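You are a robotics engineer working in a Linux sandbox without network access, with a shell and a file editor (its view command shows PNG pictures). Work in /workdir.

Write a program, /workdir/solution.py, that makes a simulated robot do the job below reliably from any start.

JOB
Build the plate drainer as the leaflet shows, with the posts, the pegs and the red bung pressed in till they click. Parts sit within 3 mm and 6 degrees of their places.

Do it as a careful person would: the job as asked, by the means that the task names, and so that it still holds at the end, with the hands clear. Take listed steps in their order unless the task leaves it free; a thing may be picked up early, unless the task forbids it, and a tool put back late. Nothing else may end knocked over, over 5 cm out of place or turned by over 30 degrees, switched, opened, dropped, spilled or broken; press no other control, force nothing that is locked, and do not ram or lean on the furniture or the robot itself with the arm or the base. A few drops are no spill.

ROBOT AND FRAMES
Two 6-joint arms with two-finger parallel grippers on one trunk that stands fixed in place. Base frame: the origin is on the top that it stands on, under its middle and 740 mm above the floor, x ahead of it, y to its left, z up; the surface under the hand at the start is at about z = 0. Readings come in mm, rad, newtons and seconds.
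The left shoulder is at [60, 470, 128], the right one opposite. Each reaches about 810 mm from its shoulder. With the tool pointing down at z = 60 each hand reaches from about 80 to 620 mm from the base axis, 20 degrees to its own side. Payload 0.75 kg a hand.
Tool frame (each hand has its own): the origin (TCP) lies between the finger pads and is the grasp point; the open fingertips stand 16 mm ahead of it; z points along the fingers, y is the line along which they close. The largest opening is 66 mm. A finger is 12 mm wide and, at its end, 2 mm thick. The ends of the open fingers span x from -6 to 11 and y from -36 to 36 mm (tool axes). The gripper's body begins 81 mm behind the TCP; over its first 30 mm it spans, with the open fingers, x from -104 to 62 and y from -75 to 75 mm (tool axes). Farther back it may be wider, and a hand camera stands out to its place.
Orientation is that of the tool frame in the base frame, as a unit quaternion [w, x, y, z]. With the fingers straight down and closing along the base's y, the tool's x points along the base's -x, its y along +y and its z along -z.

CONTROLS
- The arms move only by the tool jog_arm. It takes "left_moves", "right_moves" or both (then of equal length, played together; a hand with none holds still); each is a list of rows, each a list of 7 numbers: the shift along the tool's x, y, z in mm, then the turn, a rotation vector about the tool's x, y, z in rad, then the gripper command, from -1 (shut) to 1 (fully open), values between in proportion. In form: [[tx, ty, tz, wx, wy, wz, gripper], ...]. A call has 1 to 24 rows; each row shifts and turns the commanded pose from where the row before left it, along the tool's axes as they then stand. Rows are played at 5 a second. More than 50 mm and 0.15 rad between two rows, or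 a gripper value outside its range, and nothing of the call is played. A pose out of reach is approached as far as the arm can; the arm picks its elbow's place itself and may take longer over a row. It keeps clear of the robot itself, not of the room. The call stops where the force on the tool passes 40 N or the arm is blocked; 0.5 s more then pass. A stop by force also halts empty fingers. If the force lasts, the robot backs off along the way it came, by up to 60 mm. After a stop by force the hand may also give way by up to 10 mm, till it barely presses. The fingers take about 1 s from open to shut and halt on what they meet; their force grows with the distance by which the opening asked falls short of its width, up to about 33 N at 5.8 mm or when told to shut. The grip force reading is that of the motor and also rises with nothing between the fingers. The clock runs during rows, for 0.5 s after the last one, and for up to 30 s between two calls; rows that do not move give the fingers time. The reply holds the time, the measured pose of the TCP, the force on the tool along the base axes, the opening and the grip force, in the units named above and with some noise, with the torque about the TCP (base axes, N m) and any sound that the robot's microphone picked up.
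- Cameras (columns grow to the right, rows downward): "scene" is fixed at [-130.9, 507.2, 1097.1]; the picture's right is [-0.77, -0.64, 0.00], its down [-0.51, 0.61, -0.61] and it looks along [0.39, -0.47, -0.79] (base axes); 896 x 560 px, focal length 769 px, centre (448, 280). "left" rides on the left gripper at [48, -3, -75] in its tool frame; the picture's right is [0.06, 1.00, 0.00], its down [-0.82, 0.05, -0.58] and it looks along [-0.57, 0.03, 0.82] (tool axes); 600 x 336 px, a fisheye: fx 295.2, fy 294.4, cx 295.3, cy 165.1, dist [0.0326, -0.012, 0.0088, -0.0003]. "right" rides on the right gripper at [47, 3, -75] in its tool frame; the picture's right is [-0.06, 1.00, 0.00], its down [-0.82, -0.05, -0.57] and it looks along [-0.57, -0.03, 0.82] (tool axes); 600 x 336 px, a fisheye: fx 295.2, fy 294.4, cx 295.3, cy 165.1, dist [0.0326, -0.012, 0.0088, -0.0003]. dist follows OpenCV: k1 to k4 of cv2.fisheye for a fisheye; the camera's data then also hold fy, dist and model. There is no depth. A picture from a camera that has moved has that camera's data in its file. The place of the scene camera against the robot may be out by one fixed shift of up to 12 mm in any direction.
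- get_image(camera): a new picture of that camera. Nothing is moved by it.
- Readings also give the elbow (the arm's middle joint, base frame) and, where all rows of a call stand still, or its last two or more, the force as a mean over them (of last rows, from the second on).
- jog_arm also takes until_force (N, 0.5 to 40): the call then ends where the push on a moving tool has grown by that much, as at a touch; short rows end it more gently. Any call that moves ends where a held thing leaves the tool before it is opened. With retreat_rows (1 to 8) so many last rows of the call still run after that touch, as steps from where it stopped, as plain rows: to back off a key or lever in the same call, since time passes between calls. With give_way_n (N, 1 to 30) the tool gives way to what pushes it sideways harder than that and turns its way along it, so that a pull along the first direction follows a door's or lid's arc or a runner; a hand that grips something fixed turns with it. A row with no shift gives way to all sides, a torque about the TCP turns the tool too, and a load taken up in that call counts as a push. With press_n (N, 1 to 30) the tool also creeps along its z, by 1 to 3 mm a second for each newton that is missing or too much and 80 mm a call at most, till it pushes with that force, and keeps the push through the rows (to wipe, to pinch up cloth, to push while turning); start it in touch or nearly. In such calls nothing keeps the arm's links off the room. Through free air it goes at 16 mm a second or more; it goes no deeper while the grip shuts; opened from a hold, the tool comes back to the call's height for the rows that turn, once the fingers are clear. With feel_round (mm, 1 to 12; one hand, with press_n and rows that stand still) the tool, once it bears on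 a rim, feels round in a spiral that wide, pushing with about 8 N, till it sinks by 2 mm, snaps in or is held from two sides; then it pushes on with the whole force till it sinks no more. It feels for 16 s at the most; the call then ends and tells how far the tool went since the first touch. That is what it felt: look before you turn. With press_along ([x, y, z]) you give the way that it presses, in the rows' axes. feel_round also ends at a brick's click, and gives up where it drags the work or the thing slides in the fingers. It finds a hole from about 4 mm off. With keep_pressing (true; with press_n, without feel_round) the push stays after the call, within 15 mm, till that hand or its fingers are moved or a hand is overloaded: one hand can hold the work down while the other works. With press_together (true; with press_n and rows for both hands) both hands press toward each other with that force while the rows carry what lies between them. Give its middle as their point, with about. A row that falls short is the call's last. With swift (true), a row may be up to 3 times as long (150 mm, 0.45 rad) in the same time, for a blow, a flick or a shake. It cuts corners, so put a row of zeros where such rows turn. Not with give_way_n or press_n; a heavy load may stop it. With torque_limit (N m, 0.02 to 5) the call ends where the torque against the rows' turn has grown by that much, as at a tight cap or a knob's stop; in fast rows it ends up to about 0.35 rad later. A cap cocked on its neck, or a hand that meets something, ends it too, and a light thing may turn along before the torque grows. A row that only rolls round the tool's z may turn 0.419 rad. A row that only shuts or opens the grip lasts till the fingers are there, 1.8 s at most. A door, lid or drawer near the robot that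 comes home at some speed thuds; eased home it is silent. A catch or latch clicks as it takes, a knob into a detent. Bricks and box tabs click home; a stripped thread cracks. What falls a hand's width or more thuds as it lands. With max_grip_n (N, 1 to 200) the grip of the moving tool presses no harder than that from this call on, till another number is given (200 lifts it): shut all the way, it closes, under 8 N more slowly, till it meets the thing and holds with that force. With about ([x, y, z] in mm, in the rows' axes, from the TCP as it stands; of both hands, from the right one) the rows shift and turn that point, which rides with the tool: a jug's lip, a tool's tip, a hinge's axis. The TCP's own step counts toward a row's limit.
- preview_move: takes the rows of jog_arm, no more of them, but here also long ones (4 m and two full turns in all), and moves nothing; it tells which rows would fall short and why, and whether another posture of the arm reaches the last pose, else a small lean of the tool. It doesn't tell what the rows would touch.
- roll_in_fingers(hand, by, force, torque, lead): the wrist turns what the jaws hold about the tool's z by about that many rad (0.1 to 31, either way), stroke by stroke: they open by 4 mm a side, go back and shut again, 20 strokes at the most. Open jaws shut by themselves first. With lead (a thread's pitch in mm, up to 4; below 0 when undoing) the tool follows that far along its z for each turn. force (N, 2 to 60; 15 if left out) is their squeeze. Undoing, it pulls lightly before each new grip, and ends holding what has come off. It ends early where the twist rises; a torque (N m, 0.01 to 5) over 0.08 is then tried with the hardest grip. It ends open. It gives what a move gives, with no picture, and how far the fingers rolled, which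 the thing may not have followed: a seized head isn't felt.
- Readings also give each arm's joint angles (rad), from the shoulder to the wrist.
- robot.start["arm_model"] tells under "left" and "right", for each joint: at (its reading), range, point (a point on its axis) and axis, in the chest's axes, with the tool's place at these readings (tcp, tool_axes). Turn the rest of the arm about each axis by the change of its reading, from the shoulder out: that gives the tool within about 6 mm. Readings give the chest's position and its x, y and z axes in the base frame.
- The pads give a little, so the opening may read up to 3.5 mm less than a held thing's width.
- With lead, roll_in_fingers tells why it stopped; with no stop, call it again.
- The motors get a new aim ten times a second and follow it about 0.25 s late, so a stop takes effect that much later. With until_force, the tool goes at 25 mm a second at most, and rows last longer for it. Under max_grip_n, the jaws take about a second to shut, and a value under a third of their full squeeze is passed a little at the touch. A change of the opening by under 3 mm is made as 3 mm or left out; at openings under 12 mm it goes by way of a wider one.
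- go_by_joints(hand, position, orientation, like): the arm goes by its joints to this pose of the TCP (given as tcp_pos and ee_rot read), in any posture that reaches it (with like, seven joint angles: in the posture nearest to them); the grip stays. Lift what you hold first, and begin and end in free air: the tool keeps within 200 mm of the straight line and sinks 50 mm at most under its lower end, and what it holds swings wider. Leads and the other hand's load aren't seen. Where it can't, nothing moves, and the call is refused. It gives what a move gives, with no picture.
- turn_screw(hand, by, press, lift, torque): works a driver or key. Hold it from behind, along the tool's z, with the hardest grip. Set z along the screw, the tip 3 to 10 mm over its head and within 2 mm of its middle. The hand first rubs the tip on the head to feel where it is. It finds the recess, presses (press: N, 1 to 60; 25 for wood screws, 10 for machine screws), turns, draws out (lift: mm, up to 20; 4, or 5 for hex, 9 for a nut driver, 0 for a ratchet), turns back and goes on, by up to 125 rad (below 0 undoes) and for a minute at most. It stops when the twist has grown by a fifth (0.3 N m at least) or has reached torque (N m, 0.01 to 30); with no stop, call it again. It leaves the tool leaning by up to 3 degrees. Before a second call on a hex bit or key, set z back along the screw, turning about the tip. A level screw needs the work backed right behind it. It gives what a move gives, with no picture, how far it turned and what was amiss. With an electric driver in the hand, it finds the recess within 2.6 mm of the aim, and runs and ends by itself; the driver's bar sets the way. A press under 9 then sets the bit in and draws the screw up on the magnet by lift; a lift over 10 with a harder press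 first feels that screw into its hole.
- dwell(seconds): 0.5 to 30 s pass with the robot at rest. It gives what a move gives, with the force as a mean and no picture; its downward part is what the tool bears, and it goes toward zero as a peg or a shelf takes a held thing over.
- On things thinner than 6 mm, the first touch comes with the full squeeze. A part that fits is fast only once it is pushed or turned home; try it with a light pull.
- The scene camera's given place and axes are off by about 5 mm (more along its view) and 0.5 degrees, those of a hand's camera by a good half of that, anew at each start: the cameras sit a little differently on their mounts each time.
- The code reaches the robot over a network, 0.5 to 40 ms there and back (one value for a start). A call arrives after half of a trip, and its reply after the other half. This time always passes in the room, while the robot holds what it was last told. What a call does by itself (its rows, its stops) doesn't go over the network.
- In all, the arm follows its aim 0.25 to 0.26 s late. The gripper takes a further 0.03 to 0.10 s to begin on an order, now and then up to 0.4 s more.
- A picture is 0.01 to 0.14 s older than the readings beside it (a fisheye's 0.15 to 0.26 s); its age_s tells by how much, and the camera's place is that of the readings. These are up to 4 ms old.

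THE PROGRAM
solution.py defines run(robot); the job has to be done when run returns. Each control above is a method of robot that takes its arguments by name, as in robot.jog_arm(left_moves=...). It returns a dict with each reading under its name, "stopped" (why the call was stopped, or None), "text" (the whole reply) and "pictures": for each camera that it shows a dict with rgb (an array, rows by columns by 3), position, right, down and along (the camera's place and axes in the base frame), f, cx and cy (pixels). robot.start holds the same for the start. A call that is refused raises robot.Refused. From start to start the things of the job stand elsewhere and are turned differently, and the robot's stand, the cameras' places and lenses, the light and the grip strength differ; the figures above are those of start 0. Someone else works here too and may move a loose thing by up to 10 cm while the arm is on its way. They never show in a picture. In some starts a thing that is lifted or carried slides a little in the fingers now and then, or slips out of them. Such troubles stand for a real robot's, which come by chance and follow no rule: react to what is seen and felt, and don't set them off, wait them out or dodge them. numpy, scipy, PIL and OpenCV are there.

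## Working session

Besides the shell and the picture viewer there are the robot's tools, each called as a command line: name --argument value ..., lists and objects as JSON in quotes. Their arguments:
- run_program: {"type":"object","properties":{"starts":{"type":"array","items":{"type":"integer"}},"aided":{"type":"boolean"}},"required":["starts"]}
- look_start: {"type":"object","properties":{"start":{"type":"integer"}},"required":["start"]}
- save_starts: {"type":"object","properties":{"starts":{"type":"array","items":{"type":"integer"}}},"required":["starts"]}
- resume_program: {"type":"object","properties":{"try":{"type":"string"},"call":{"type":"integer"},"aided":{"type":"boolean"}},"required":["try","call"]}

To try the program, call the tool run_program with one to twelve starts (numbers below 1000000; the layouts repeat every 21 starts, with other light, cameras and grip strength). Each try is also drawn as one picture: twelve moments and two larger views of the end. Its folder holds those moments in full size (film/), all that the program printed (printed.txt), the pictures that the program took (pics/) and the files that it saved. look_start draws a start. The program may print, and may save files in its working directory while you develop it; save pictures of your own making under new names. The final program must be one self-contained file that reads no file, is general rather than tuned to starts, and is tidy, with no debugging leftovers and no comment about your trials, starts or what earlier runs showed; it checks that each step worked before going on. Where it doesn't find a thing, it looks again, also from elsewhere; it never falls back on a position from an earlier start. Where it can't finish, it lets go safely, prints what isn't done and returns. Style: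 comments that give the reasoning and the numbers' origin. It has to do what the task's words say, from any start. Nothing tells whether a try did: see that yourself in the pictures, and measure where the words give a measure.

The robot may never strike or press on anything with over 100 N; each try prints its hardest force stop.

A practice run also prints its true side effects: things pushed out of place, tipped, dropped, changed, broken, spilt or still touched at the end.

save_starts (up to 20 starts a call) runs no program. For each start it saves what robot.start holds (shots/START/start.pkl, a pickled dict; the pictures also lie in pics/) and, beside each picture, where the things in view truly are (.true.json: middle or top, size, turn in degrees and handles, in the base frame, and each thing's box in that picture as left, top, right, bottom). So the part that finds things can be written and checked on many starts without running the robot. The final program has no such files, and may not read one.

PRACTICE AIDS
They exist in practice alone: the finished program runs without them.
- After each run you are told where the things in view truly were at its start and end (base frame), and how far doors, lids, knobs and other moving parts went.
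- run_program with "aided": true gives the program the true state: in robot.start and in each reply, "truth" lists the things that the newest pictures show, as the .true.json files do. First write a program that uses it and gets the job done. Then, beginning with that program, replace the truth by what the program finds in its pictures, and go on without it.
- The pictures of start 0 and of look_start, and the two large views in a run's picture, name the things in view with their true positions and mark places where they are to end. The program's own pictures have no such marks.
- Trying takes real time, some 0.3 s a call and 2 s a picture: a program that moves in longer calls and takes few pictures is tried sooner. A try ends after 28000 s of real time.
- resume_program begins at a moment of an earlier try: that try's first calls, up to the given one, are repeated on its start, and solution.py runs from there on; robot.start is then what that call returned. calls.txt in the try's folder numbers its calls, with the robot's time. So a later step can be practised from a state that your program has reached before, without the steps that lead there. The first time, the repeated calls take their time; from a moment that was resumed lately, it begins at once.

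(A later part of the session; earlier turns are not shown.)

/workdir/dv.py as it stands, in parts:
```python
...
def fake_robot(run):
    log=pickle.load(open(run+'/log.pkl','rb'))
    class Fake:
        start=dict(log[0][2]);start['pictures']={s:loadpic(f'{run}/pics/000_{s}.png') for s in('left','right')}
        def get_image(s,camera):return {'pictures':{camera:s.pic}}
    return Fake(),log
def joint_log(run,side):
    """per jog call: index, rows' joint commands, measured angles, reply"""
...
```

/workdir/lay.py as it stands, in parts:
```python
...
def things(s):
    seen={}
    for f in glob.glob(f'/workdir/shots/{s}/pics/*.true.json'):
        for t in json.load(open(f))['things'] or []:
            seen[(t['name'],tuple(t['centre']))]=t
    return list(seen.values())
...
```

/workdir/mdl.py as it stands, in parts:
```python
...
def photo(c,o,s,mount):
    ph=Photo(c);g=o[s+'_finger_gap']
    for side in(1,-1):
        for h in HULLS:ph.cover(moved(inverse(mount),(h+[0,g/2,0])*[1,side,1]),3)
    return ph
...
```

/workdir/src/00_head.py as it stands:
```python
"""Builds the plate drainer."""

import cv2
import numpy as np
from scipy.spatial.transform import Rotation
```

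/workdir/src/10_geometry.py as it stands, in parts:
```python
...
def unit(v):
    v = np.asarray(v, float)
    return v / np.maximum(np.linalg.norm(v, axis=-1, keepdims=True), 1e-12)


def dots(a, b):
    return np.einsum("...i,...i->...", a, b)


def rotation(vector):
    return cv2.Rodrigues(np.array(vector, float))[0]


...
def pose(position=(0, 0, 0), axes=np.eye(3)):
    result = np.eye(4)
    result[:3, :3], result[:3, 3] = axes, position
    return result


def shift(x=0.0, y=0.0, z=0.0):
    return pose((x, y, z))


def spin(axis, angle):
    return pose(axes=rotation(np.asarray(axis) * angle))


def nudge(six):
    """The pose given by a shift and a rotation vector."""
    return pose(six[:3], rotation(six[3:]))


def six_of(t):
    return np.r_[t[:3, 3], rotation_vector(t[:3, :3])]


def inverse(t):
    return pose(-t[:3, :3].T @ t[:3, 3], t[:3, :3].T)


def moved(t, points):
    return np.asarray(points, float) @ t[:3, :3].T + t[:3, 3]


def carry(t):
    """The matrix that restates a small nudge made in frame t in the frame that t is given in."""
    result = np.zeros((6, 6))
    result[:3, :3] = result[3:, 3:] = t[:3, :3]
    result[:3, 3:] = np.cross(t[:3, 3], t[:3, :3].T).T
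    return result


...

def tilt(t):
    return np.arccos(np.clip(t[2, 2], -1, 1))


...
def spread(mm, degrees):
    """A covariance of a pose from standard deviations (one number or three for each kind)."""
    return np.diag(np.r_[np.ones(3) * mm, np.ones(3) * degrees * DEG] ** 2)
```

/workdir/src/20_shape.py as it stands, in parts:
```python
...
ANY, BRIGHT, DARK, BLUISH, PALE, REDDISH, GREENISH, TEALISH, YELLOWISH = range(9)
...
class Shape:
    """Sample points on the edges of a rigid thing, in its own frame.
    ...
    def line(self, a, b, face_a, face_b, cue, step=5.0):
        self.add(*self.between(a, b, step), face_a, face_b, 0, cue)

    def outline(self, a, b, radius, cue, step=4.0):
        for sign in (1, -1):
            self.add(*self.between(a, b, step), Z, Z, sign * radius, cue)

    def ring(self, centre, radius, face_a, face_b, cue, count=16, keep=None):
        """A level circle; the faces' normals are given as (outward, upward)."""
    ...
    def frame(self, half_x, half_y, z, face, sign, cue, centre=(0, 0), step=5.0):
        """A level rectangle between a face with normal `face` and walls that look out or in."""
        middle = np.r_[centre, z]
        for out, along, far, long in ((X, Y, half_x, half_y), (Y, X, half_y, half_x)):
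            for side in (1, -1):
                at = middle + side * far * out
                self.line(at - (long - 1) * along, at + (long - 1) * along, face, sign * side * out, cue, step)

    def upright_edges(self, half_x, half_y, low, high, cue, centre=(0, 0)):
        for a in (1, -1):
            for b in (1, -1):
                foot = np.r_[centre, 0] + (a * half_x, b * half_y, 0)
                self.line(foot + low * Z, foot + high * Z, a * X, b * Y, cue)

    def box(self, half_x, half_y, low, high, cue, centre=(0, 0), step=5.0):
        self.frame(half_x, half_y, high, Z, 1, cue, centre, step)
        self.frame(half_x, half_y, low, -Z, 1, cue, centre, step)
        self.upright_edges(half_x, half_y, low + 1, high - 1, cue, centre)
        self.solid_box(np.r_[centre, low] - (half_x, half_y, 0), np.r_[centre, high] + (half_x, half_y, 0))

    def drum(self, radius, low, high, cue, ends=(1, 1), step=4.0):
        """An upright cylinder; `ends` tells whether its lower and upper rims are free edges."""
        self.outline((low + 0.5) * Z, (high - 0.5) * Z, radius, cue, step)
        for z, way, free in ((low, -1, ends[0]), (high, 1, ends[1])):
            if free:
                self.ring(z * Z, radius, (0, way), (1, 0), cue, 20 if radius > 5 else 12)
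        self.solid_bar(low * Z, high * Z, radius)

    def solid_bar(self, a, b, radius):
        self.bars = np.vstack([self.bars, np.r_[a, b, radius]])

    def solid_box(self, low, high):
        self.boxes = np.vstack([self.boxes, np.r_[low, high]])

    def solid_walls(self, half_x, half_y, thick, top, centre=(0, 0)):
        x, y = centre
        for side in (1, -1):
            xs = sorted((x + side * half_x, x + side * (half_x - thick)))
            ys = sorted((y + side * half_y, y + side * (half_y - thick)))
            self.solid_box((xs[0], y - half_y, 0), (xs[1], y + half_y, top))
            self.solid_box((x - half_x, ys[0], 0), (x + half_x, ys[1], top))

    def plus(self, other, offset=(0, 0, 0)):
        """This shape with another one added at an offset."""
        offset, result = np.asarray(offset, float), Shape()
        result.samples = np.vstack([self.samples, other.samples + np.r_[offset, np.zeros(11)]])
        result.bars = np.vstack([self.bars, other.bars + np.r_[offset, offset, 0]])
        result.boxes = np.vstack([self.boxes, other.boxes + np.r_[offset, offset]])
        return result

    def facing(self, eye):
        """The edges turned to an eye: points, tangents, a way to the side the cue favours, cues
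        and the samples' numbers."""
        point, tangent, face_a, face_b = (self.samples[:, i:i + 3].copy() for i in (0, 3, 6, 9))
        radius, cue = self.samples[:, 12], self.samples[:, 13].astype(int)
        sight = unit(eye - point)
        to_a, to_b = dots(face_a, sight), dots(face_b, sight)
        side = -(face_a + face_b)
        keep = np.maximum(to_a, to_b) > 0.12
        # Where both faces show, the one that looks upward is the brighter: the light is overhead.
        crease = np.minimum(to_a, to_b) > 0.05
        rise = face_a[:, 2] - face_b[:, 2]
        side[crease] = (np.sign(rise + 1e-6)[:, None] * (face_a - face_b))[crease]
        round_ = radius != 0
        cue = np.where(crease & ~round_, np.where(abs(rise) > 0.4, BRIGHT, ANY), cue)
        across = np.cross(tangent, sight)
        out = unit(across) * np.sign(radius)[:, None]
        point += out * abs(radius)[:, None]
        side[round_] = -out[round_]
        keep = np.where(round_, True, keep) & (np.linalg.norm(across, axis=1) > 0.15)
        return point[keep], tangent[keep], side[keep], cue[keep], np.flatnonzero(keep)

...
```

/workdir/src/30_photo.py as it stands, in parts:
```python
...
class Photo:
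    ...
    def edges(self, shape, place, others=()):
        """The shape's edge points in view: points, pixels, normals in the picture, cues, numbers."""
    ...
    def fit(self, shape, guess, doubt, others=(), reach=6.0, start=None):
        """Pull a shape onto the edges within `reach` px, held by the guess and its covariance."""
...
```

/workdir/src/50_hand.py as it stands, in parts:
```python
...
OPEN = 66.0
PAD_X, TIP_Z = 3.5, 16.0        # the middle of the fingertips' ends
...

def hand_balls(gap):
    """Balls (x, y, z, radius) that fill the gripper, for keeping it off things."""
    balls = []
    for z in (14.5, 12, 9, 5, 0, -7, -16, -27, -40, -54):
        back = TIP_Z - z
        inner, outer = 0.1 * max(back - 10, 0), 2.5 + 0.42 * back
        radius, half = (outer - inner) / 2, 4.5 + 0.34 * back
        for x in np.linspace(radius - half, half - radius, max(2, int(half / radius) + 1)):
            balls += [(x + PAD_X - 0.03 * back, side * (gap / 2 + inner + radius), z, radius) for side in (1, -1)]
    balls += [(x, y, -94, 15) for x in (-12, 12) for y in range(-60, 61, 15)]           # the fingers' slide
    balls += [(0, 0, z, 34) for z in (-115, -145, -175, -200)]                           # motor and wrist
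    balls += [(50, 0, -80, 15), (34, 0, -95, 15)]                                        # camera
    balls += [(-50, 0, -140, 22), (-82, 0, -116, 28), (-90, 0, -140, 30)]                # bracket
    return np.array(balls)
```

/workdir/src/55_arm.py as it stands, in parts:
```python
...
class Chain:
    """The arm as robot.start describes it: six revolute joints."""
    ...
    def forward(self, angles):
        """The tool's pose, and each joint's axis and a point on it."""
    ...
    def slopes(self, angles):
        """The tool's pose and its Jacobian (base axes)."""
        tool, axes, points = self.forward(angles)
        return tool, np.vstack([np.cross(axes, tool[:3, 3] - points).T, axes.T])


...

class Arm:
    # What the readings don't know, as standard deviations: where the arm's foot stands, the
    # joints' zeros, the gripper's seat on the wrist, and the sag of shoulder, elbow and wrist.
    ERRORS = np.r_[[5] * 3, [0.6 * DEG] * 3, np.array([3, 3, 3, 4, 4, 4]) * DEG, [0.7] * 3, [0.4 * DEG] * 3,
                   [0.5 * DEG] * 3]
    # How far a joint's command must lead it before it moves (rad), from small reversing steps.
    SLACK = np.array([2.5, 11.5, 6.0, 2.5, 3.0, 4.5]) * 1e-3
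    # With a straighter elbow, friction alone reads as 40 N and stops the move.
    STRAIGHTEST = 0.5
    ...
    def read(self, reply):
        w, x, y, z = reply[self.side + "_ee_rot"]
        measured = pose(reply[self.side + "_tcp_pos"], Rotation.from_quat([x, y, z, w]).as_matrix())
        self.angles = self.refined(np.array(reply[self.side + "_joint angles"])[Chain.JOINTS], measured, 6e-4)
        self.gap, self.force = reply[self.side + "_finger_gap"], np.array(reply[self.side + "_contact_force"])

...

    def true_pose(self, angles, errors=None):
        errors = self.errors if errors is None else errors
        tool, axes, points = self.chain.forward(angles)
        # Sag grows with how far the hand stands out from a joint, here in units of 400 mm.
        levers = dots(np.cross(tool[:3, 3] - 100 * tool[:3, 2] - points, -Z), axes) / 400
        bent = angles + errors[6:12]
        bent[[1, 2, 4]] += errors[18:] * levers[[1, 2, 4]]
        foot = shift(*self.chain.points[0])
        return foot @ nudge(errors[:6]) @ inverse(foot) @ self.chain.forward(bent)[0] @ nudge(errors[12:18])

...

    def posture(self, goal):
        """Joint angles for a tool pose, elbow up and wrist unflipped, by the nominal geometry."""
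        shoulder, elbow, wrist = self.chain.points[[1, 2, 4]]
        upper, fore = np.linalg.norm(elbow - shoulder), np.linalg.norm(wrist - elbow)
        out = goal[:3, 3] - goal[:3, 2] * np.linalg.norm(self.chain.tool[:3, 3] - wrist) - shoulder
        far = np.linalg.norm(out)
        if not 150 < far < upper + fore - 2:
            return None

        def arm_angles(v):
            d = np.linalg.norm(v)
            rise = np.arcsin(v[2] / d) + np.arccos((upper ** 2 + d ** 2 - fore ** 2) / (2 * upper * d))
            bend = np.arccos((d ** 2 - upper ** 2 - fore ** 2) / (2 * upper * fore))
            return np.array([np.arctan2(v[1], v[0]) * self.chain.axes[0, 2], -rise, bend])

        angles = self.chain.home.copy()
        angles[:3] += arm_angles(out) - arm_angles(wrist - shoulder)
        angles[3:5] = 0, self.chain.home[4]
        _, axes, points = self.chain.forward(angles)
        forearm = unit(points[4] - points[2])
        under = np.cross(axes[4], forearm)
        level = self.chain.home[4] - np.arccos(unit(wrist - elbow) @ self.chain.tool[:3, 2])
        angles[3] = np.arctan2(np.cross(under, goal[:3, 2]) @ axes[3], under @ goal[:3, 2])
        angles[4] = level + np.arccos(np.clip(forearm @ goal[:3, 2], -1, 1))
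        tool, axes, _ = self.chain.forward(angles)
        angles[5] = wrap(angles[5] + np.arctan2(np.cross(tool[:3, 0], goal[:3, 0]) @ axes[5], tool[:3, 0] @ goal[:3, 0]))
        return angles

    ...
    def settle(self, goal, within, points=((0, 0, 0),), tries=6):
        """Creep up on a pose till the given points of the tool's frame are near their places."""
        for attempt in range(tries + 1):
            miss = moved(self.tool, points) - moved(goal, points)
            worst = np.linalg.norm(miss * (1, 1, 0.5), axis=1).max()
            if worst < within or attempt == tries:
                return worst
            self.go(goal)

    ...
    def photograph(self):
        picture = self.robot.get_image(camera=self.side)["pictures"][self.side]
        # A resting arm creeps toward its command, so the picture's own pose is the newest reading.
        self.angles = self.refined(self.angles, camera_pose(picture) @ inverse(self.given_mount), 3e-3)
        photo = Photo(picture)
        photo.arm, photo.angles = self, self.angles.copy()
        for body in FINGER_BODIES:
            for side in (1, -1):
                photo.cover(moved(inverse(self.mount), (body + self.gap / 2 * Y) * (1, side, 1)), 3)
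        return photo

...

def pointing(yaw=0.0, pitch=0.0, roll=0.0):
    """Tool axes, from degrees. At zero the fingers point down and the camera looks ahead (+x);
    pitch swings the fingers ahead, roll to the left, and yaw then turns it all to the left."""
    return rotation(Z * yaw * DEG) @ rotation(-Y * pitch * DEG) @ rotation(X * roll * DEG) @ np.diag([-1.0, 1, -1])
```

```bash
cd /workdir && ls runs && cat > t8.py <<'EOF'
from dv import *
ims=[]
for run in sorted(glob.glob('runs/00[89]*'))[:4]:
  rob,log=fake_robot(run)
  for side in('right',):
    A=Arm(rob,side);lag=[];tau=[];Q=[]
    for i,cs,q,o,k in joint_log(run,side):
        if o['stopped']:continue
        J=A.chain.slopes(q)[1].copy();J[:3]/=1000
        f=np.r_[o.get(side+'_mean force',o[side+'_contact_force']),o[side+'_ft_torque']]
        tau.append(J.T@f);lag.append(cs[-1]-q);Q.append(q)
    lag,tau=np.array(lag),np.array(tau)
    if len(lag)<20:continue
    dl,dt=np.diff(lag,axis=0),np.diff(tau,axis=0);near=abs(np.diff(Q,axis=0)).max(1)<0.1
    print(run,len(lag),'K',[round((dl[near,j]@dt[near,j])/(dl[near,j]@dl[near,j]),1) for j in range(6)],'corr',[round(np.corrcoef(dl[near,j],dt[near,j])[0,1],2) for j in range(6)],'meanlag',lag.mean(0)*1e3,'meantau',tau.mean(0))
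print(o['text'])
EOF
python3 t8.py
```

```text
002_start1
003_start0
004_start0
005_start0
006_start0
006_start1
007_start0
007_start1
007_start14
008_start0
008_start1
008_start2
008_start3
008_start4
008_start5
009_start0
009_start1
009_start2
009_start3
009_start4
009_start5
runs/008_start0 97 K [np.float64(-0.5), np.float64(-220.4), np.float64(177.0), np.float64(-3.2), np.float64(-151.4), np.float64(-0.9)] corr [np.float64(-0.0), np.float64(-0.28), np.float64(0.15), np.float64(-0.1), np.float64(-0.64), np.float64(-0.03)] meanlag [ 1.66 -1.72  0.5  -2.15 -3.07  2.38] meantau [ 0.01  0.03 -0.06 -0.02 -0.11 -0.  ]
runs/008_start1 97 K [np.float64(-28.7), np.float64(-86.5), np.float64(501.8), np.float64(-7.3), np.float64(-103.6), np.float64(-3.4)] corr [np.float64(-0.04), np.float64(-0.67), np.float64(0.25), np.float64(-0.04), np.float64(-0.65), np.float64(-0.15)] meanlag [-3.09 -0.52 -0.22  8.97  0.55 -7.35] meantau [ 0.03 -0.02 -0.02  0.01 -0.01 -0.  ]
runs/008_start2 97 K [np.float64(46.1), np.float64(182.7), np.float64(-36.5), np.float64(-23.8), np.float64(-132.0), np.float64(-2.7)] corr [np.float64(0.1), np.float64(0.18), np.float64(-0.09), np.float64(-0.11), np.float64(-0.29), np.float64(-0.19)] meanlag [-0.88 -0.82  1.63  5.33 -1.15 -3.56] meantau [-0.03 -0.14 -0.16  0.   -0.01  0.  ]
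runs/008_start3 97 K [np.float64(-17.7), np.float64(-204.0), np.float64(311.2), np.float64(-11.1), np.float64(-277.2), np.float64(2.7)] corr [np.float64(-0.11), np.float64(-0.1), np.float64(0.44), np.float64(-0.34), np.float64(-0.76), np.float64(0.1)] meanlag [-0.66 -5.71  4.03  2.66 -3.94  0.36] meantau [ 0.01 -0.05 -0.01  0.    0.06 -0.  ]
clock: 113.0
left_tcp_pos: [248.2, 282.0, 261.0]
left_ee_rot: [0.009, 0.342, 0.94, -0.002]
left_contact_force: [0.3, -0.7, -0.1]
left_mean force: [0.26, -0.12, 0.0]
left_ft_torque: [0.0, 0.02, 0.02]
left_finger_gap: 66.0
left_grasp_force: 0.1
left_joint angles: [0.787, -0.314, 0.0, 1.787, -0.003, 1.651, 0.087]
left_elbow: [34.9, 495.0, 432.2]
right_tcp_pos: [414.9, -53.5, 163.7]
right_ee_rot: [0.069, -0.366, 0.927, 0.047]
right_contact_force: [-0.2, -0.8, -0.7]
right_mean force: [-1.21, -1.47, -1.11]
right_ft_torque: [-0.02, -0.13, 0.02]
right_finger_gap: 66.0
right_grasp_force: 0.0
right_joint angles: [0.859, 0.583, 0.0, 0.937, 0.019, 1.456, 0.105]
right_elbow: [201.0, -307.1, 345.9]
right joints allow a turn about the tool's z of: [2.967, -3.142]
chest position: [0.1, -0.3, 128.0]
chest axes: [[1.0, 0.0, 0.0], [0.0, 1.0, 0.0], [0.0, 0.0, 1.0]]
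```

```bash
cd /workdir && mkdir -p old && cp -r src old/src1 && python3 - <<'EOF'
s=open('src/20_shape.py').read()
a=s.index('    def plus(self');b=s.index('    def facing(')
s=s[:a]+'''    def plus(self, other, place):
        """This shape with another one added, which may be turned by right angles only."""
        samples, bars, result = other.samples.copy(), other.bars.copy(), Shape()
        samples[:, :3] = moved(place, samples[:, :3])
        for i in (3, 6, 9):
            samples[:, i:i + 3] = samples[:, i:i + 3] @ place[:3, :3].T
        bars[:, :3], bars[:, 3:6] = moved(place, bars[:, :3]), moved(place, bars[:, 3:6])
        corners = np.sort(moved(place, other.boxes.reshape(-1, 2, 3)), axis=1)
        result.samples, result.bars = np.vstack([self.samples, samples]), np.vstack([self.bars, bars])
        result.boxes = np.vstack([self.boxes, corners.reshape(-1, 6)])
        return result

    @cached_property
    def bounds(self):
        """The lowest and the highest corner of a box round the solids."""
        ends, radii = self.bars[:, :6].reshape(-1, 3), np.repeat(self.bars[:, 6:], 2, 0) * (1, 1, 0)
        corners = np.vstack([self.boxes.reshape(-1, 3), ends - radii, ends + radii])
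        return np.array([corners.min(0), corners.max(0)])

    @cached_property
    def balls(self):
        """Balls (x, y, z, radius) along the edges, about 8 mm apart, to stand for a carried thing."""
        balls = np.c_[self.samples[:, :3], abs(self.samples[:, 12]) + 1e-3]
        balls = balls[np.argsort(-balls[:, 3])]
        return balls[np.unique(np.round(balls[:, :3] / 8), axis=0, return_index=True)[1]]

    def gap(self, balls, enough):
        """The least distance from some balls to the solids; anything over `enough` is as good."""
        outside = np.maximum(np.maximum(self.bounds[0] - balls[:, :3], balls[:, :3] - self.bounds[1]), 0)
        balls = balls[np.sqrt(dots(outside, outside)) - balls[:, 3] < enough]
        if not len(balls):
            return enough
        centres = balls[:, None, :3]
        outside = np.maximum(np.maximum(self.boxes[:, :3] - centres, centres - self.boxes[:, 3:]), 0)
        axis, off = self.bars[:, 3:6] - self.bars[:, :3], centres - (self.bars[:, 3:6] + self.bars[:, :3]) / 2
        along = dots(off, unit(axis))
        beside = np.sqrt(np.maximum(dots(off, off) - along ** 2, 0)) - self.bars[:, 6]
        beyond = abs(along) - np.linalg.norm(axis, axis=1) / 2
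        gaps = np.hstack([np.sqrt(dots(outside, outside)), np.hypot(np.maximum(beside, 0), np.maximum(beyond, 0))])
        return min(enough, (gaps - balls[:, 3:]).min())

'''+s[b:]
open('src/20_shape.py','w').write(s)
s=open('src/00_head.py').read()
s=s.replace('import cv2\n','import heapq\nfrom functools import cached_property\n\nimport cv2\n')
open('src/00_head.py','w').write(s)
s=open('src/55_arm.py').read()
a=s.index('def pointing(')
pointing=s[a:]
s=s[:a]
open('src/55_arm.py','w').write(s)
g=open('src/10_geometry.py').read()
g=g.replace('def tilt(t):',pointing+'def tilt(t):')
g=g.replace('def carry(t):','''def moved_balls(t, balls):
    return np.c_[moved(t, balls[:, :3]), balls[:, 3]]


def carry(t):''')
open('src/10_geometry.py','w').write(g)
EOF
git init -q 2>/dev/null; mv src/50_hand.py src/35_hand.py
cat > src/40_parts.py <<'EOF'
# ---------------------------------------------------------------------------------------------
# The kit. Dimensions were measured on close-up pictures. Each part's origin is the middle of
# its foot. The base's x runs from the drain to the caddy, its y toward the pegs.
# ---------------------------------------------------------------------------------------------

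FLOOR = 6.0                                                     # the base's inner floor
HOOP_XS = [-96.0 + 26 * i for i in range(6)]
LEG, HOOP_TOP = 45.0, 93.0                                      # half the span; the top bar's axis
PEG_SOCKETS = [(70.0, 48.0), (108.0, 48.0)]
CORNERS = [(-134.0, 84.0), (-134.0, -84.0), (134.0, 84.0), (134.0, -84.0)]
DRAIN = (-128.0, 0.0)
FENCE = (90.0, -32.0)


def base_shape():
    s = Shape()
    s.frame(150, 100, 19.7, Z, 1, BLUISH, step=7)
    s.frame(147.1, 97.1, 19.7, Z, -1, BRIGHT, step=7)
    s.frame(150, 100, 0, -Z, 1, BLUISH, step=9)
    s.solid_walls(150, 100, 3, 20)
    s.solid_box((-150, -100, 0), (150, 100, FLOOR))
    s.frame(32.8, 39.8, 21.7, Z, 1, BRIGHT, FENCE)
    s.frame(30.1, 37.1, 21.7, Z, -1, BRIGHT, FENCE)
    s.solid_walls(33, 40, 3, 22, FENCE)
    for x in HOOP_XS[:5]:
        for side in (1, -1):
            s.line((x + 13 + side * 1.15, -55, 11), (x + 13 + side * 1.15, 55, 11), Z, side * X, BRIGHT, 12)
    # Sockets: place, height, outer radius, bore's radius. Each bore has a chamfer 1.1 mm deep.
    sockets = ([(x, y, 32, 7.4, 2.8) for x in HOOP_XS for y in (LEG, -LEG)] + [(*DRAIN, 16, 11.5, 7.1)]
               + [(*p, 26, 8.4, 4.1) for p in PEG_SOCKETS] + [(*p, 28, 10.5, 6.0) for p in CORNERS])
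    for x, y, top, outer, bore in sockets:
        s.ring((x, y, top), outer, (0, 1), (1, 0), BRIGHT)
        s.ring((x, y, top - 1.1), bore, (-1, 1), (-1, 0), BRIGHT, 12)
        s.outline((x, y, FLOOR + 1), (x, y, top - 2), outer, ANY, 6)
        s.solid_bar((x, y, 0), (x, y, top - 1.6), outer)
    return s


def stand_shape():
    """The wooden stand that the hoops and the divider come in; its origin is under the hoops."""
    s = Shape()
    s.box(106.2, 56.2, 0, 32, ANY, (-14.7, 0), 7)
    for side in (1, -1):
        s.box(2.6, 26.9, 32, 52, ANY, (-105 + side * 5.3, 0))
    return s


def block_shape():
    """The wooden block that the posts and the pegs come in."""
    s = Shape()
    s.box(65, 38, 0, 23, ANY)
    return s


def hoop_shape():
    s, bend = Shape(), np.linspace(0, np.pi / 2, 5)
    half = np.vstack([(0, LEG + 0.2, 0), (0, LEG - 17.8, HOOP_TOP - 18) + 18 * np.c_[0 * bend, np.cos(bend), np.sin(bend)]])
    wire = np.vstack([half, half[::-1] * (1, -1, 1)])
    for a, b in zip(wire, wire[1:]):
        s.outline(a, b, 2.25, PALE)
        s.solid_bar(a, b, 2.5)
    for side in (1, -1):
        s.ring((0, side * (LEG + 0.2), 0), 2.1, (0, -1), (1, 0), PALE, 8)
    return s


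def divider_shape():
    s, half = Shape(), np.array([(0, 25.3, 0), (0, 25.3, 82.5), (0, 13.1, 97.9)])
    rim = np.vstack([half, half[::-1] * (1, -1, 1), half[:1]])
    for a, b in zip(rim, rim[1:]):
        for side in (1, -1):
            s.line(a + side * 1.9 * X, b + side * 1.9 * X, side * X, np.cross(b - a, X), YELLOWISH, 3)
    for y, z in ((25.3, 82.5), (21.2, 87.6), (17.2, 92.8), (13.1, 97.9)):
        s.solid_box((-1.9, -y, 0), (1.9, y, z))
    return s


def caddy_shape():
    s = Shape()
    s.frame(28.8, 35.8, 84.7, Z, 1, GREENISH, step=3)
    s.frame(26.2, 33.2, 84.7, Z, -1, BRIGHT, step=3)
    s.frame(28.8, 35.8, 0, -Z, 1, GREENISH, step=4)
    s.upright_edges(28.8, 35.8, 1, 84, GREENISH)
    s.solid_walls(28.8, 35.8, 2.6, 84.7)
    s.solid_box((-28.8, -35.8, 0), (28.8, 35.8, 3))
    return s


def post_shape():
    s = Shape()
    s.drum(5.9, 0, 18, ANY, (1, 0), 3)          # spigot
    s.drum(7.95, 18, 88, ANY)
    s.drum(3.9, 88, 110, ANY, (0, 1), 3)        # pin
    return s


def peg_shape():
    s = Shape()
    s.drum(4, 0, 18, TEALISH, (1, 0), 3)        # spigot
    s.drum(6.05, 18, 112, TEALISH, (1, 0))
    s.drum(8.4, 112, 122.5, TEALISH, (1, 1), 3)
    s.ring(126 * Z, 5, (0, 1), (1, 1), TEALISH, 12)
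    s.solid_bar(122 * Z, 126 * Z, 5)
    return s


def bung_shape():
    s = Shape()
    s.drum(6.9, 0, 6.8, REDDISH, (1, 0), 2)     # plug
    s.drum(11, 6.8, 10, REDDISH, (1, 1), 1.5)   # flange
    s.drum(6.5, 10, 23.6, REDDISH, (0, 0), 2)   # knob
    s.ring(24.7 * Z, 5.3, (0, 1), (1, 1), REDDISH, 20)
    return s


def rail_shape(half, cue):
    s, neck = Shape(), half - 7.8
    for side in (1, -1):
        eye = side * half * X
        for z, way in ((9.7, 1), (0, -1)):
            s.line((-neck, side * 6.15, z), (neck, side * 6.15, z), way * Z, side * Y, cue)
            s.ring(eye + z * Z, 9.85, (0, way), (1, 0), cue, 24, lambda out: out[:, 0] * side > -0.7)
        s.ring(eye + 9.7 * Z, 5.85, (0, 1), (-1, 1), cue)
        s.ring(eye + 8.3 * Z, 4.3, (-1, 1), (-1, 0), cue)
        s.outline(eye + Z, eye + 9 * Z, 9.85, cue, 3)
        s.solid_bar(eye, eye + 9.7 * Z, 9.85)
    s.solid_box((-neck, -6.15, 0), (neck, 6.15, 9.7))
    return s


def leaflet_shape():
    """A board 433 by 300 mm that leans back by 27 degrees; its origin is under its lower edge."""
    s, up = Shape(), np.array([138.0, 0, 267])
    face = np.cross(up, Y)
    for a, b, out in ((-216 * Y, 216 * Y, -up), (up - 216 * Y, up + 216 * Y, up), (216 * Y, up + 216 * Y, Y),
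                      (-216 * Y, up - 216 * Y, -Y)):
        s.line(a, b, face, unit(out) - 5 * unit(face), BRIGHT, 9)
    for share in np.linspace(0, 1, 15)[1:]:
        s.solid_box((up[0] * share - 5, -216, 0), (150, 216, up[2] * share))
    return s


def room_shape():
    """The table's far right corner, and the walls that stand 10 mm beyond its edges."""
    s = Shape()
    s.line((-560, 0, 0), (-10, 0, 0), Z, -5 * Z - Y, YELLOWISH, 9)
    s.line((0, 10, 0), (0, 900, 0), Z, -5 * Z + X, YELLOWISH, 9)
    s.solid_box((10, -200, 0), (200, 2000, 2000))
    s.solid_box((-2000, -200, 0), (200, -10, 2000))
    return s


def trunk_shape():
    """The camera's mast and the feet of both arms, in the base frame."""
    s = Shape()
    s.solid_bar(0 * Z, 75 * Z, 58)
    s.solid_bar(0 * Z, 900 * Z, 32)
    for side in (1, -1):
        foot = np.array([60, side * 470, 0])
        s.solid_bar(foot, foot + 20 * Z, 112)
        s.solid_bar(foot, foot + 85 * Z, 75)
    return s


class Grasp:
    """A way to hold a part: `point` lies between the pads, `depth` mm from their ends."""

    def __init__(self, point, depth, width, yaw=0.0, pitch=0.0, roll=0.0, cost=0.0):
        self.tool = pose(point, pointing(yaw, pitch, roll)) @ shift(-PAD_X, 0, depth - TIP_Z)
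        self.width, self.cost = width, cost + (abs(pitch) + abs(roll)) / 30
        # Room for an error of 6 mm to either side, but the fingers stay slim between neighbours.
        self.opening = min(width + 12, OPEN)


class Kind:
    """A sort of thing.

    turns: how many ways round it looks the same. tips: the points that must meet its seat.
    grasps: holds from which the hand's own camera sees a tip. offers: holds that leave room for
    the other hand. berth: extra distance to keep from it.
    """

    def __init__(self, name, shape, turns=1, tips=((0, 0, 0),), grasps=(), offers=(), berth=0.0):
        self.name, self.shape, self.tips, self.berth = name, shape, np.array(tips, float), berth
        self.turns = [spin(Z, 2 * np.pi * i / turns) for i in range(turns)]
        self.grasps, self.offers = grasps, offers


def rail_grasps(half):
    return [Grasp((x, 0, 5), 3.2 - abs(pitch) / 16, 12.3, pitch=pitch, cost=abs(x) / 30)
            for x in np.array([0, -0.25, 0.25, -0.5, 0.5]) * half for pitch in (0, 12, 24, 36, -15, -30)]


BASE = Kind("base", base_shape())
STAND = Kind("stand", stand_shape())
BLOCK = Kind("block", block_shape())
LEAFLET = Kind("leaflet", leaflet_shape(), berth=6)
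ROOM = Kind("room", room_shape(), berth=8)
TRUNK = Kind("trunk", trunk_shape(), berth=6)
BUNG = Kind("bung", bung_shape(), 24, grasps=[Grasp(17.5 * Z, 5 - pitch / 15, 13, pitch=pitch) for pitch in (0, 12, 24, 36)])
PEG = Kind("peg", peg_shape(), 24, grasps=[Grasp(z * Z, 12, 12, pitch=pitch) for z, pitch in ((80, 0), (76, 12), (66, 22))])
POST = Kind("post", post_shape(), 24,
            grasps=[Grasp(z * Z, 12, 16, pitch=pitch) for z, pitch in ((70, 0), (70, 12), (62, 22), (52, 32), (48, 40))])
# A round wire may be taken from the side as well, which lengthens the arm's reach and shows a leg.
HOOP = Kind("hoop", hoop_shape(), 2, [(0, LEG, 0), (0, -LEG, 0)],
            [Grasp((0, y, HOOP_TOP), 9, 5, 90, pitch, side * roll) for y, pitch in ((-18, -4), (-10, -12))
             for roll in (15, 27, 38, 48, 56) for side in (1, -1)],
            [Grasp((0, side * LEG, 66), 10, 5, 90, -side * pitch) for pitch in (55, 70, 85) for side in (1, -1)])
DIVIDER = Kind("divider", divider_shape(), 2, [(0, 25, 0), (0, -25, 0)],
               [Grasp((0, y, 90), 4, 3.8, 90, pitch) for y, pitch in ((-6, 0), (-3, -10), (0, -20))],
               [Grasp((0, side * 14, 52), 6, 3.8, 90, -side * pitch) for pitch in (55, 70, 85) for side in (1, -1)])
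CADDY = Kind("caddy", caddy_shape(), 2, [(29, 36, 0), (-29, -36, 0), (29, -36, 0), (-29, 36, 0)],
             [Grasp((0, -12, 72), 8, 58, 90, pitch) for pitch in (0, -12, 15)]
             + [Grasp((side * 27.5, -16, 77), 8, 2.6, 90, pitch, cost=0.8) for side in (1, -1) for pitch in (0, -12, 15)]
             + [Grasp((-8, side * 34.5, 77), 8, 2.6, 0, pitch, cost=0.9) for side in (1, -1) for pitch in (0, -12, 15)])
LONG_RAIL = Kind("long rail", rail_shape(134, BLUISH), 2, [(134, 0, 0), (-134, 0, 0)], rail_grasps(134))
SHORT_RAIL = Kind("short rail", rail_shape(84, DARK), 2, [(84, 0, 0), (-84, 0, 0)], rail_grasps(84))

# How the parts come, nearest to the base first.
PACKED = {STAND: [(HOOP, shift(75 - 30 * i, 0, 4)) for i in range(6)] + [(DIVIDER, shift(-105, 0, 32))],
          BLOCK: [(PEG, shift(x, 20, 5)) for x in (0, 45)]
                 + [(POST, shift(x, y, 5)) for x, y in ((-45, 20), (-45, -20), (0, -20), (45, -20))]}


EOF
cat > src/60_chart.py <<'EOF'
# ---------------------------------------------------------------------------------------------
# The chart: one Kalman filter for the errors of both arms and the places of all things.
# ---------------------------------------------------------------------------------------------

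def flat(mm, degrees):
    """The covariance of a pose that stays on the table."""
    return spread((mm, mm, 0), (0, 0, degrees))


class Thing:
    """Its seat is its pose in the frame of what holds it: a hand, another thing or the table."""

    def __init__(self, kind, seat, holder=None):
        self.kind, self.seat, self.holder = kind, seat, holder

    @property
    def place(self):
        return self.seat if self.holder is None else self.holder.place @ self.seat

    @property
    def root(self):
        return self.holder.root if isinstance(self.holder, Thing) else self


class Chart:
    # What the model of an arm leaves unexplained in one picture, taken at the wrist.
    ARM_NOISE = carry(shift(z=-100)) @ spread(0.3, 0.08) @ carry(shift(z=-100)).T

    def __init__(self, arms):
        self.slots, self.covariance = {}, np.zeros((0, 0))
        for arm in arms:
            self.enter(arm, np.diag(arm.ERRORS ** 2))

    def enter(self, key, covariance):
        """Start, or start again, the estimate for an arm or a thing."""
        if key not in self.slots:
            self.slots[key] = np.arange(len(covariance)) + len(self.covariance)
            self.covariance = np.pad(self.covariance, (0, len(covariance)))
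        self.covariance[self.slots[key], :] = self.covariance[:, self.slots[key]] = 0
        self.loosen(key, covariance)

    def loosen(self, key, covariance):
        self.covariance[np.ix_(self.slots[key], self.slots[key])] += covariance

    def expect(self, photo, thing):
        """A thing's pose in the camera's frame, its slopes by the state, and the arms' own noise."""
        view = inverse(photo.camera) @ thing.place
        slopes, noise = np.zeros((6, len(self.covariance))), np.zeros((6, 6))
        link, within = thing, np.eye(4)
        while isinstance(link, Thing):
            slopes[:, self.slots[link]] = carry(inverse(within))
            link, within = link.holder, link.seat @ within
        # A hand's camera sees what that hand holds whatever the arm's errors are.
        if link is not photo.arm:
            hands = [(photo.arm, photo.angles, -carry(inverse(photo.arm.mount @ view)))]
            hands += [(link, link.angles, carry(inverse(within)))] if link else []
            for arm, angles, lever in hands:
                slopes[:, self.slots[arm]] = lever @ arm.error_slopes(angles)
                noise += lever @ self.ARM_NOISE @ lever.T
        return view, slopes, noise + spread(0.02, 0.01)

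    def guess(self, photo, thing):
        """Where a thing should show in a picture, and the covariance of that."""
        view, slopes, noise = self.expect(photo, thing)
        return view, slopes @ self.covariance @ slopes.T + noise

    def apply(self, step):
        for key, slot in self.slots.items():
            if isinstance(key, Thing):
                key.seat = key.seat @ nudge(step[slot])
            else:
                key.errors = key.errors + step[slot]

    def absorb(self, photo, thing, fit):
        """Update the chart by a fit. Returns False, changing nothing, if the two can't be squared."""
        # However many edge points there are, the shapes themselves are good to about 0.1 mm only.
        error = np.linalg.inv(fit.information + np.linalg.inv(spread(300, 200))) + spread(0.1, 0.03)
        before = {key: dict(vars(key)) for key in self.slots}
        step = np.zeros(len(self.covariance))
        for _ in range(3):
            view, slopes, noise = self.expect(photo, thing)
            news = six_of(inverse(view) @ fit.place) + slopes @ step
            trust = np.linalg.inv(slopes @ self.covariance @ slopes.T + noise + error)
            gain = self.covariance @ slopes.T @ trust
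            change = gain @ news - step
            self.apply(change)
            step += change
            if abs(slopes @ change)[:3].max() < 1.5:
                break
        if news @ trust @ news > 60:
            for key, values in before.items():
                vars(key).update(values)
            return False
        self.covariance = self.covariance - gain @ slopes @ self.covariance
        self.covariance = (self.covariance + self.covariance.T) / 2
        return True


EOF
python3 - <<'EOF'
s=open('/workdir/src/55_arm.py').read()
a=s.index('    def true_pose(');b=s.index('    def posture(')
s=s[:a]+'''    def true_frames(self, angles, errors):
        """As Chain.forward, with the errors allowed for."""
        tool, axes, points = self.chain.forward(angles)
        # Sag grows with how far the hand stands out from a joint, here in units of 400 mm.
        out = tool[:3, 3] - 100 * tool[:3, 2] - points
        levers = (out[:, 0] * axes[:, 1] - out[:, 1] * axes[:, 0]) / 400
        bent = angles + errors[6:12]
        bent[[1, 2, 4]] += errors[18:] * levers[[1, 2, 4]]
        tool, axes, points = self.chain.forward(bent)
        foot = shift(*self.chain.points[0]) @ nudge(errors[:6]) @ shift(*-self.chain.points[0])
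        return foot @ tool @ nudge(errors[12:18]), axes @ foot[:3, :3].T, moved(foot, points)

    def true_pose(self, angles):
        return self.true_frames(angles, self.errors)[0]

    def error_slopes(self, angles):
        """How each error nudges the tool, in the tool's frame."""
        back, steps = inverse(self.true_pose(angles)), self.errors + 1e-4 * np.eye(len(self.errors))
        return np.transpose([six_of(back @ self.true_frames(angles, errors)[0]) for errors in steps]) / 1e-4

    @property
    def place(self):
        return self.true_pose(self.angles)

    def balls(self, angles, in_hand):
        """Balls that fill the arm's links, followed by those given in the tool's frame."""
        tool, axes, points = self.true_frames(angles, self.errors)
        shoulder, elbow, wrist = points[[1, 2, 4]]
        # The upper arm is an L, 300 mm up and 60 mm ahead, with the elbow's motor in its corner.
        corner = shoulder + rotation(-axes[1] * np.arctan(60 / 300)) @ (elbow - shoulder) * 0.98
        links = np.vstack([np.linspace([*shoulder, 30], [*corner, 50], 7)[3:], np.linspace([*elbow, 46], [*wrist, 32], 8)])
        return np.vstack([links, moved_balls(tool, in_hand)])

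'''+s[b:]
s=s.replace('moved(self.tool, points)','moved(self.place, points)')
s=s.replace("photo.arm, photo.angles = self, self.angles.copy()\n","").replace("        photo = Photo(picture)\n        ","        photo = HandPhoto(picture, self)\n")
s=s.replace('class Arm:','''class HandPhoto(Photo):
    def __init__(self, picture, arm):
        super().__init__(picture)
        self.arm, self.angles = arm, arm.angles.copy()

    @property
    def camera(self):
        return self.arm.true_pose(self.angles) @ self.arm.mount


class Arm:''')
open('/workdir/src/55_arm.py','w').write(s)
h=open('/workdir/src/35_hand.py').read()
h=h.replace('def hand_balls(gap):','@cache\ndef hand_balls(gap):')
open('/workdir/src/35_hand.py','w').write(h)
h=open('/workdir/src/00_head.py').read().replace('import cached_property','import cache, cached_property');open('/workdir/src/00_head.py','w').write(h)
EOF
sed -n '/def photograph/,/return photo/p' src/55_arm.py; python3 -c "
from dv import *
import numpy as np
o=np.random.randn(3);a=np.random.randn(3);print(np.cross(o,-Z)@a,o[0]*a[1]-o[1]*a[0])
print(len(hand_balls(20)),[(k.name,len(k.shape.balls),len(k.grasps)) for k in (HOOP,CADDY,POST,PEG,BUNG,LONG_RAIL,DIVIDER)])"
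```

```text
    def photograph(self):
        picture = self.robot.get_image(camera=self.side)["pictures"][self.side]
        # A resting arm creeps toward its command, so the picture's own pose is the newest reading.
        self.angles = self.refined(self.angles, camera_pose(picture) @ inverse(self.given_mount), 3e-3)
        photo = HandPhoto(picture, self)
        for body in FINGER_BODIES:
            for side in (1, -1):
                photo.cover(moved(inverse(self.mount), (body + self.gap / 2 * Y) * (1, side, 1)), 3)
        return photo
0.37291226341751976 0.37291226341751976
89 [('hoop', 39, 20), ('caddy', 118, 15), ('post', 39, 5), ('peg', 45, 3), ('bung', 24, 4), ('long rail', 158, 30), ('divider', 36, 3)]
```

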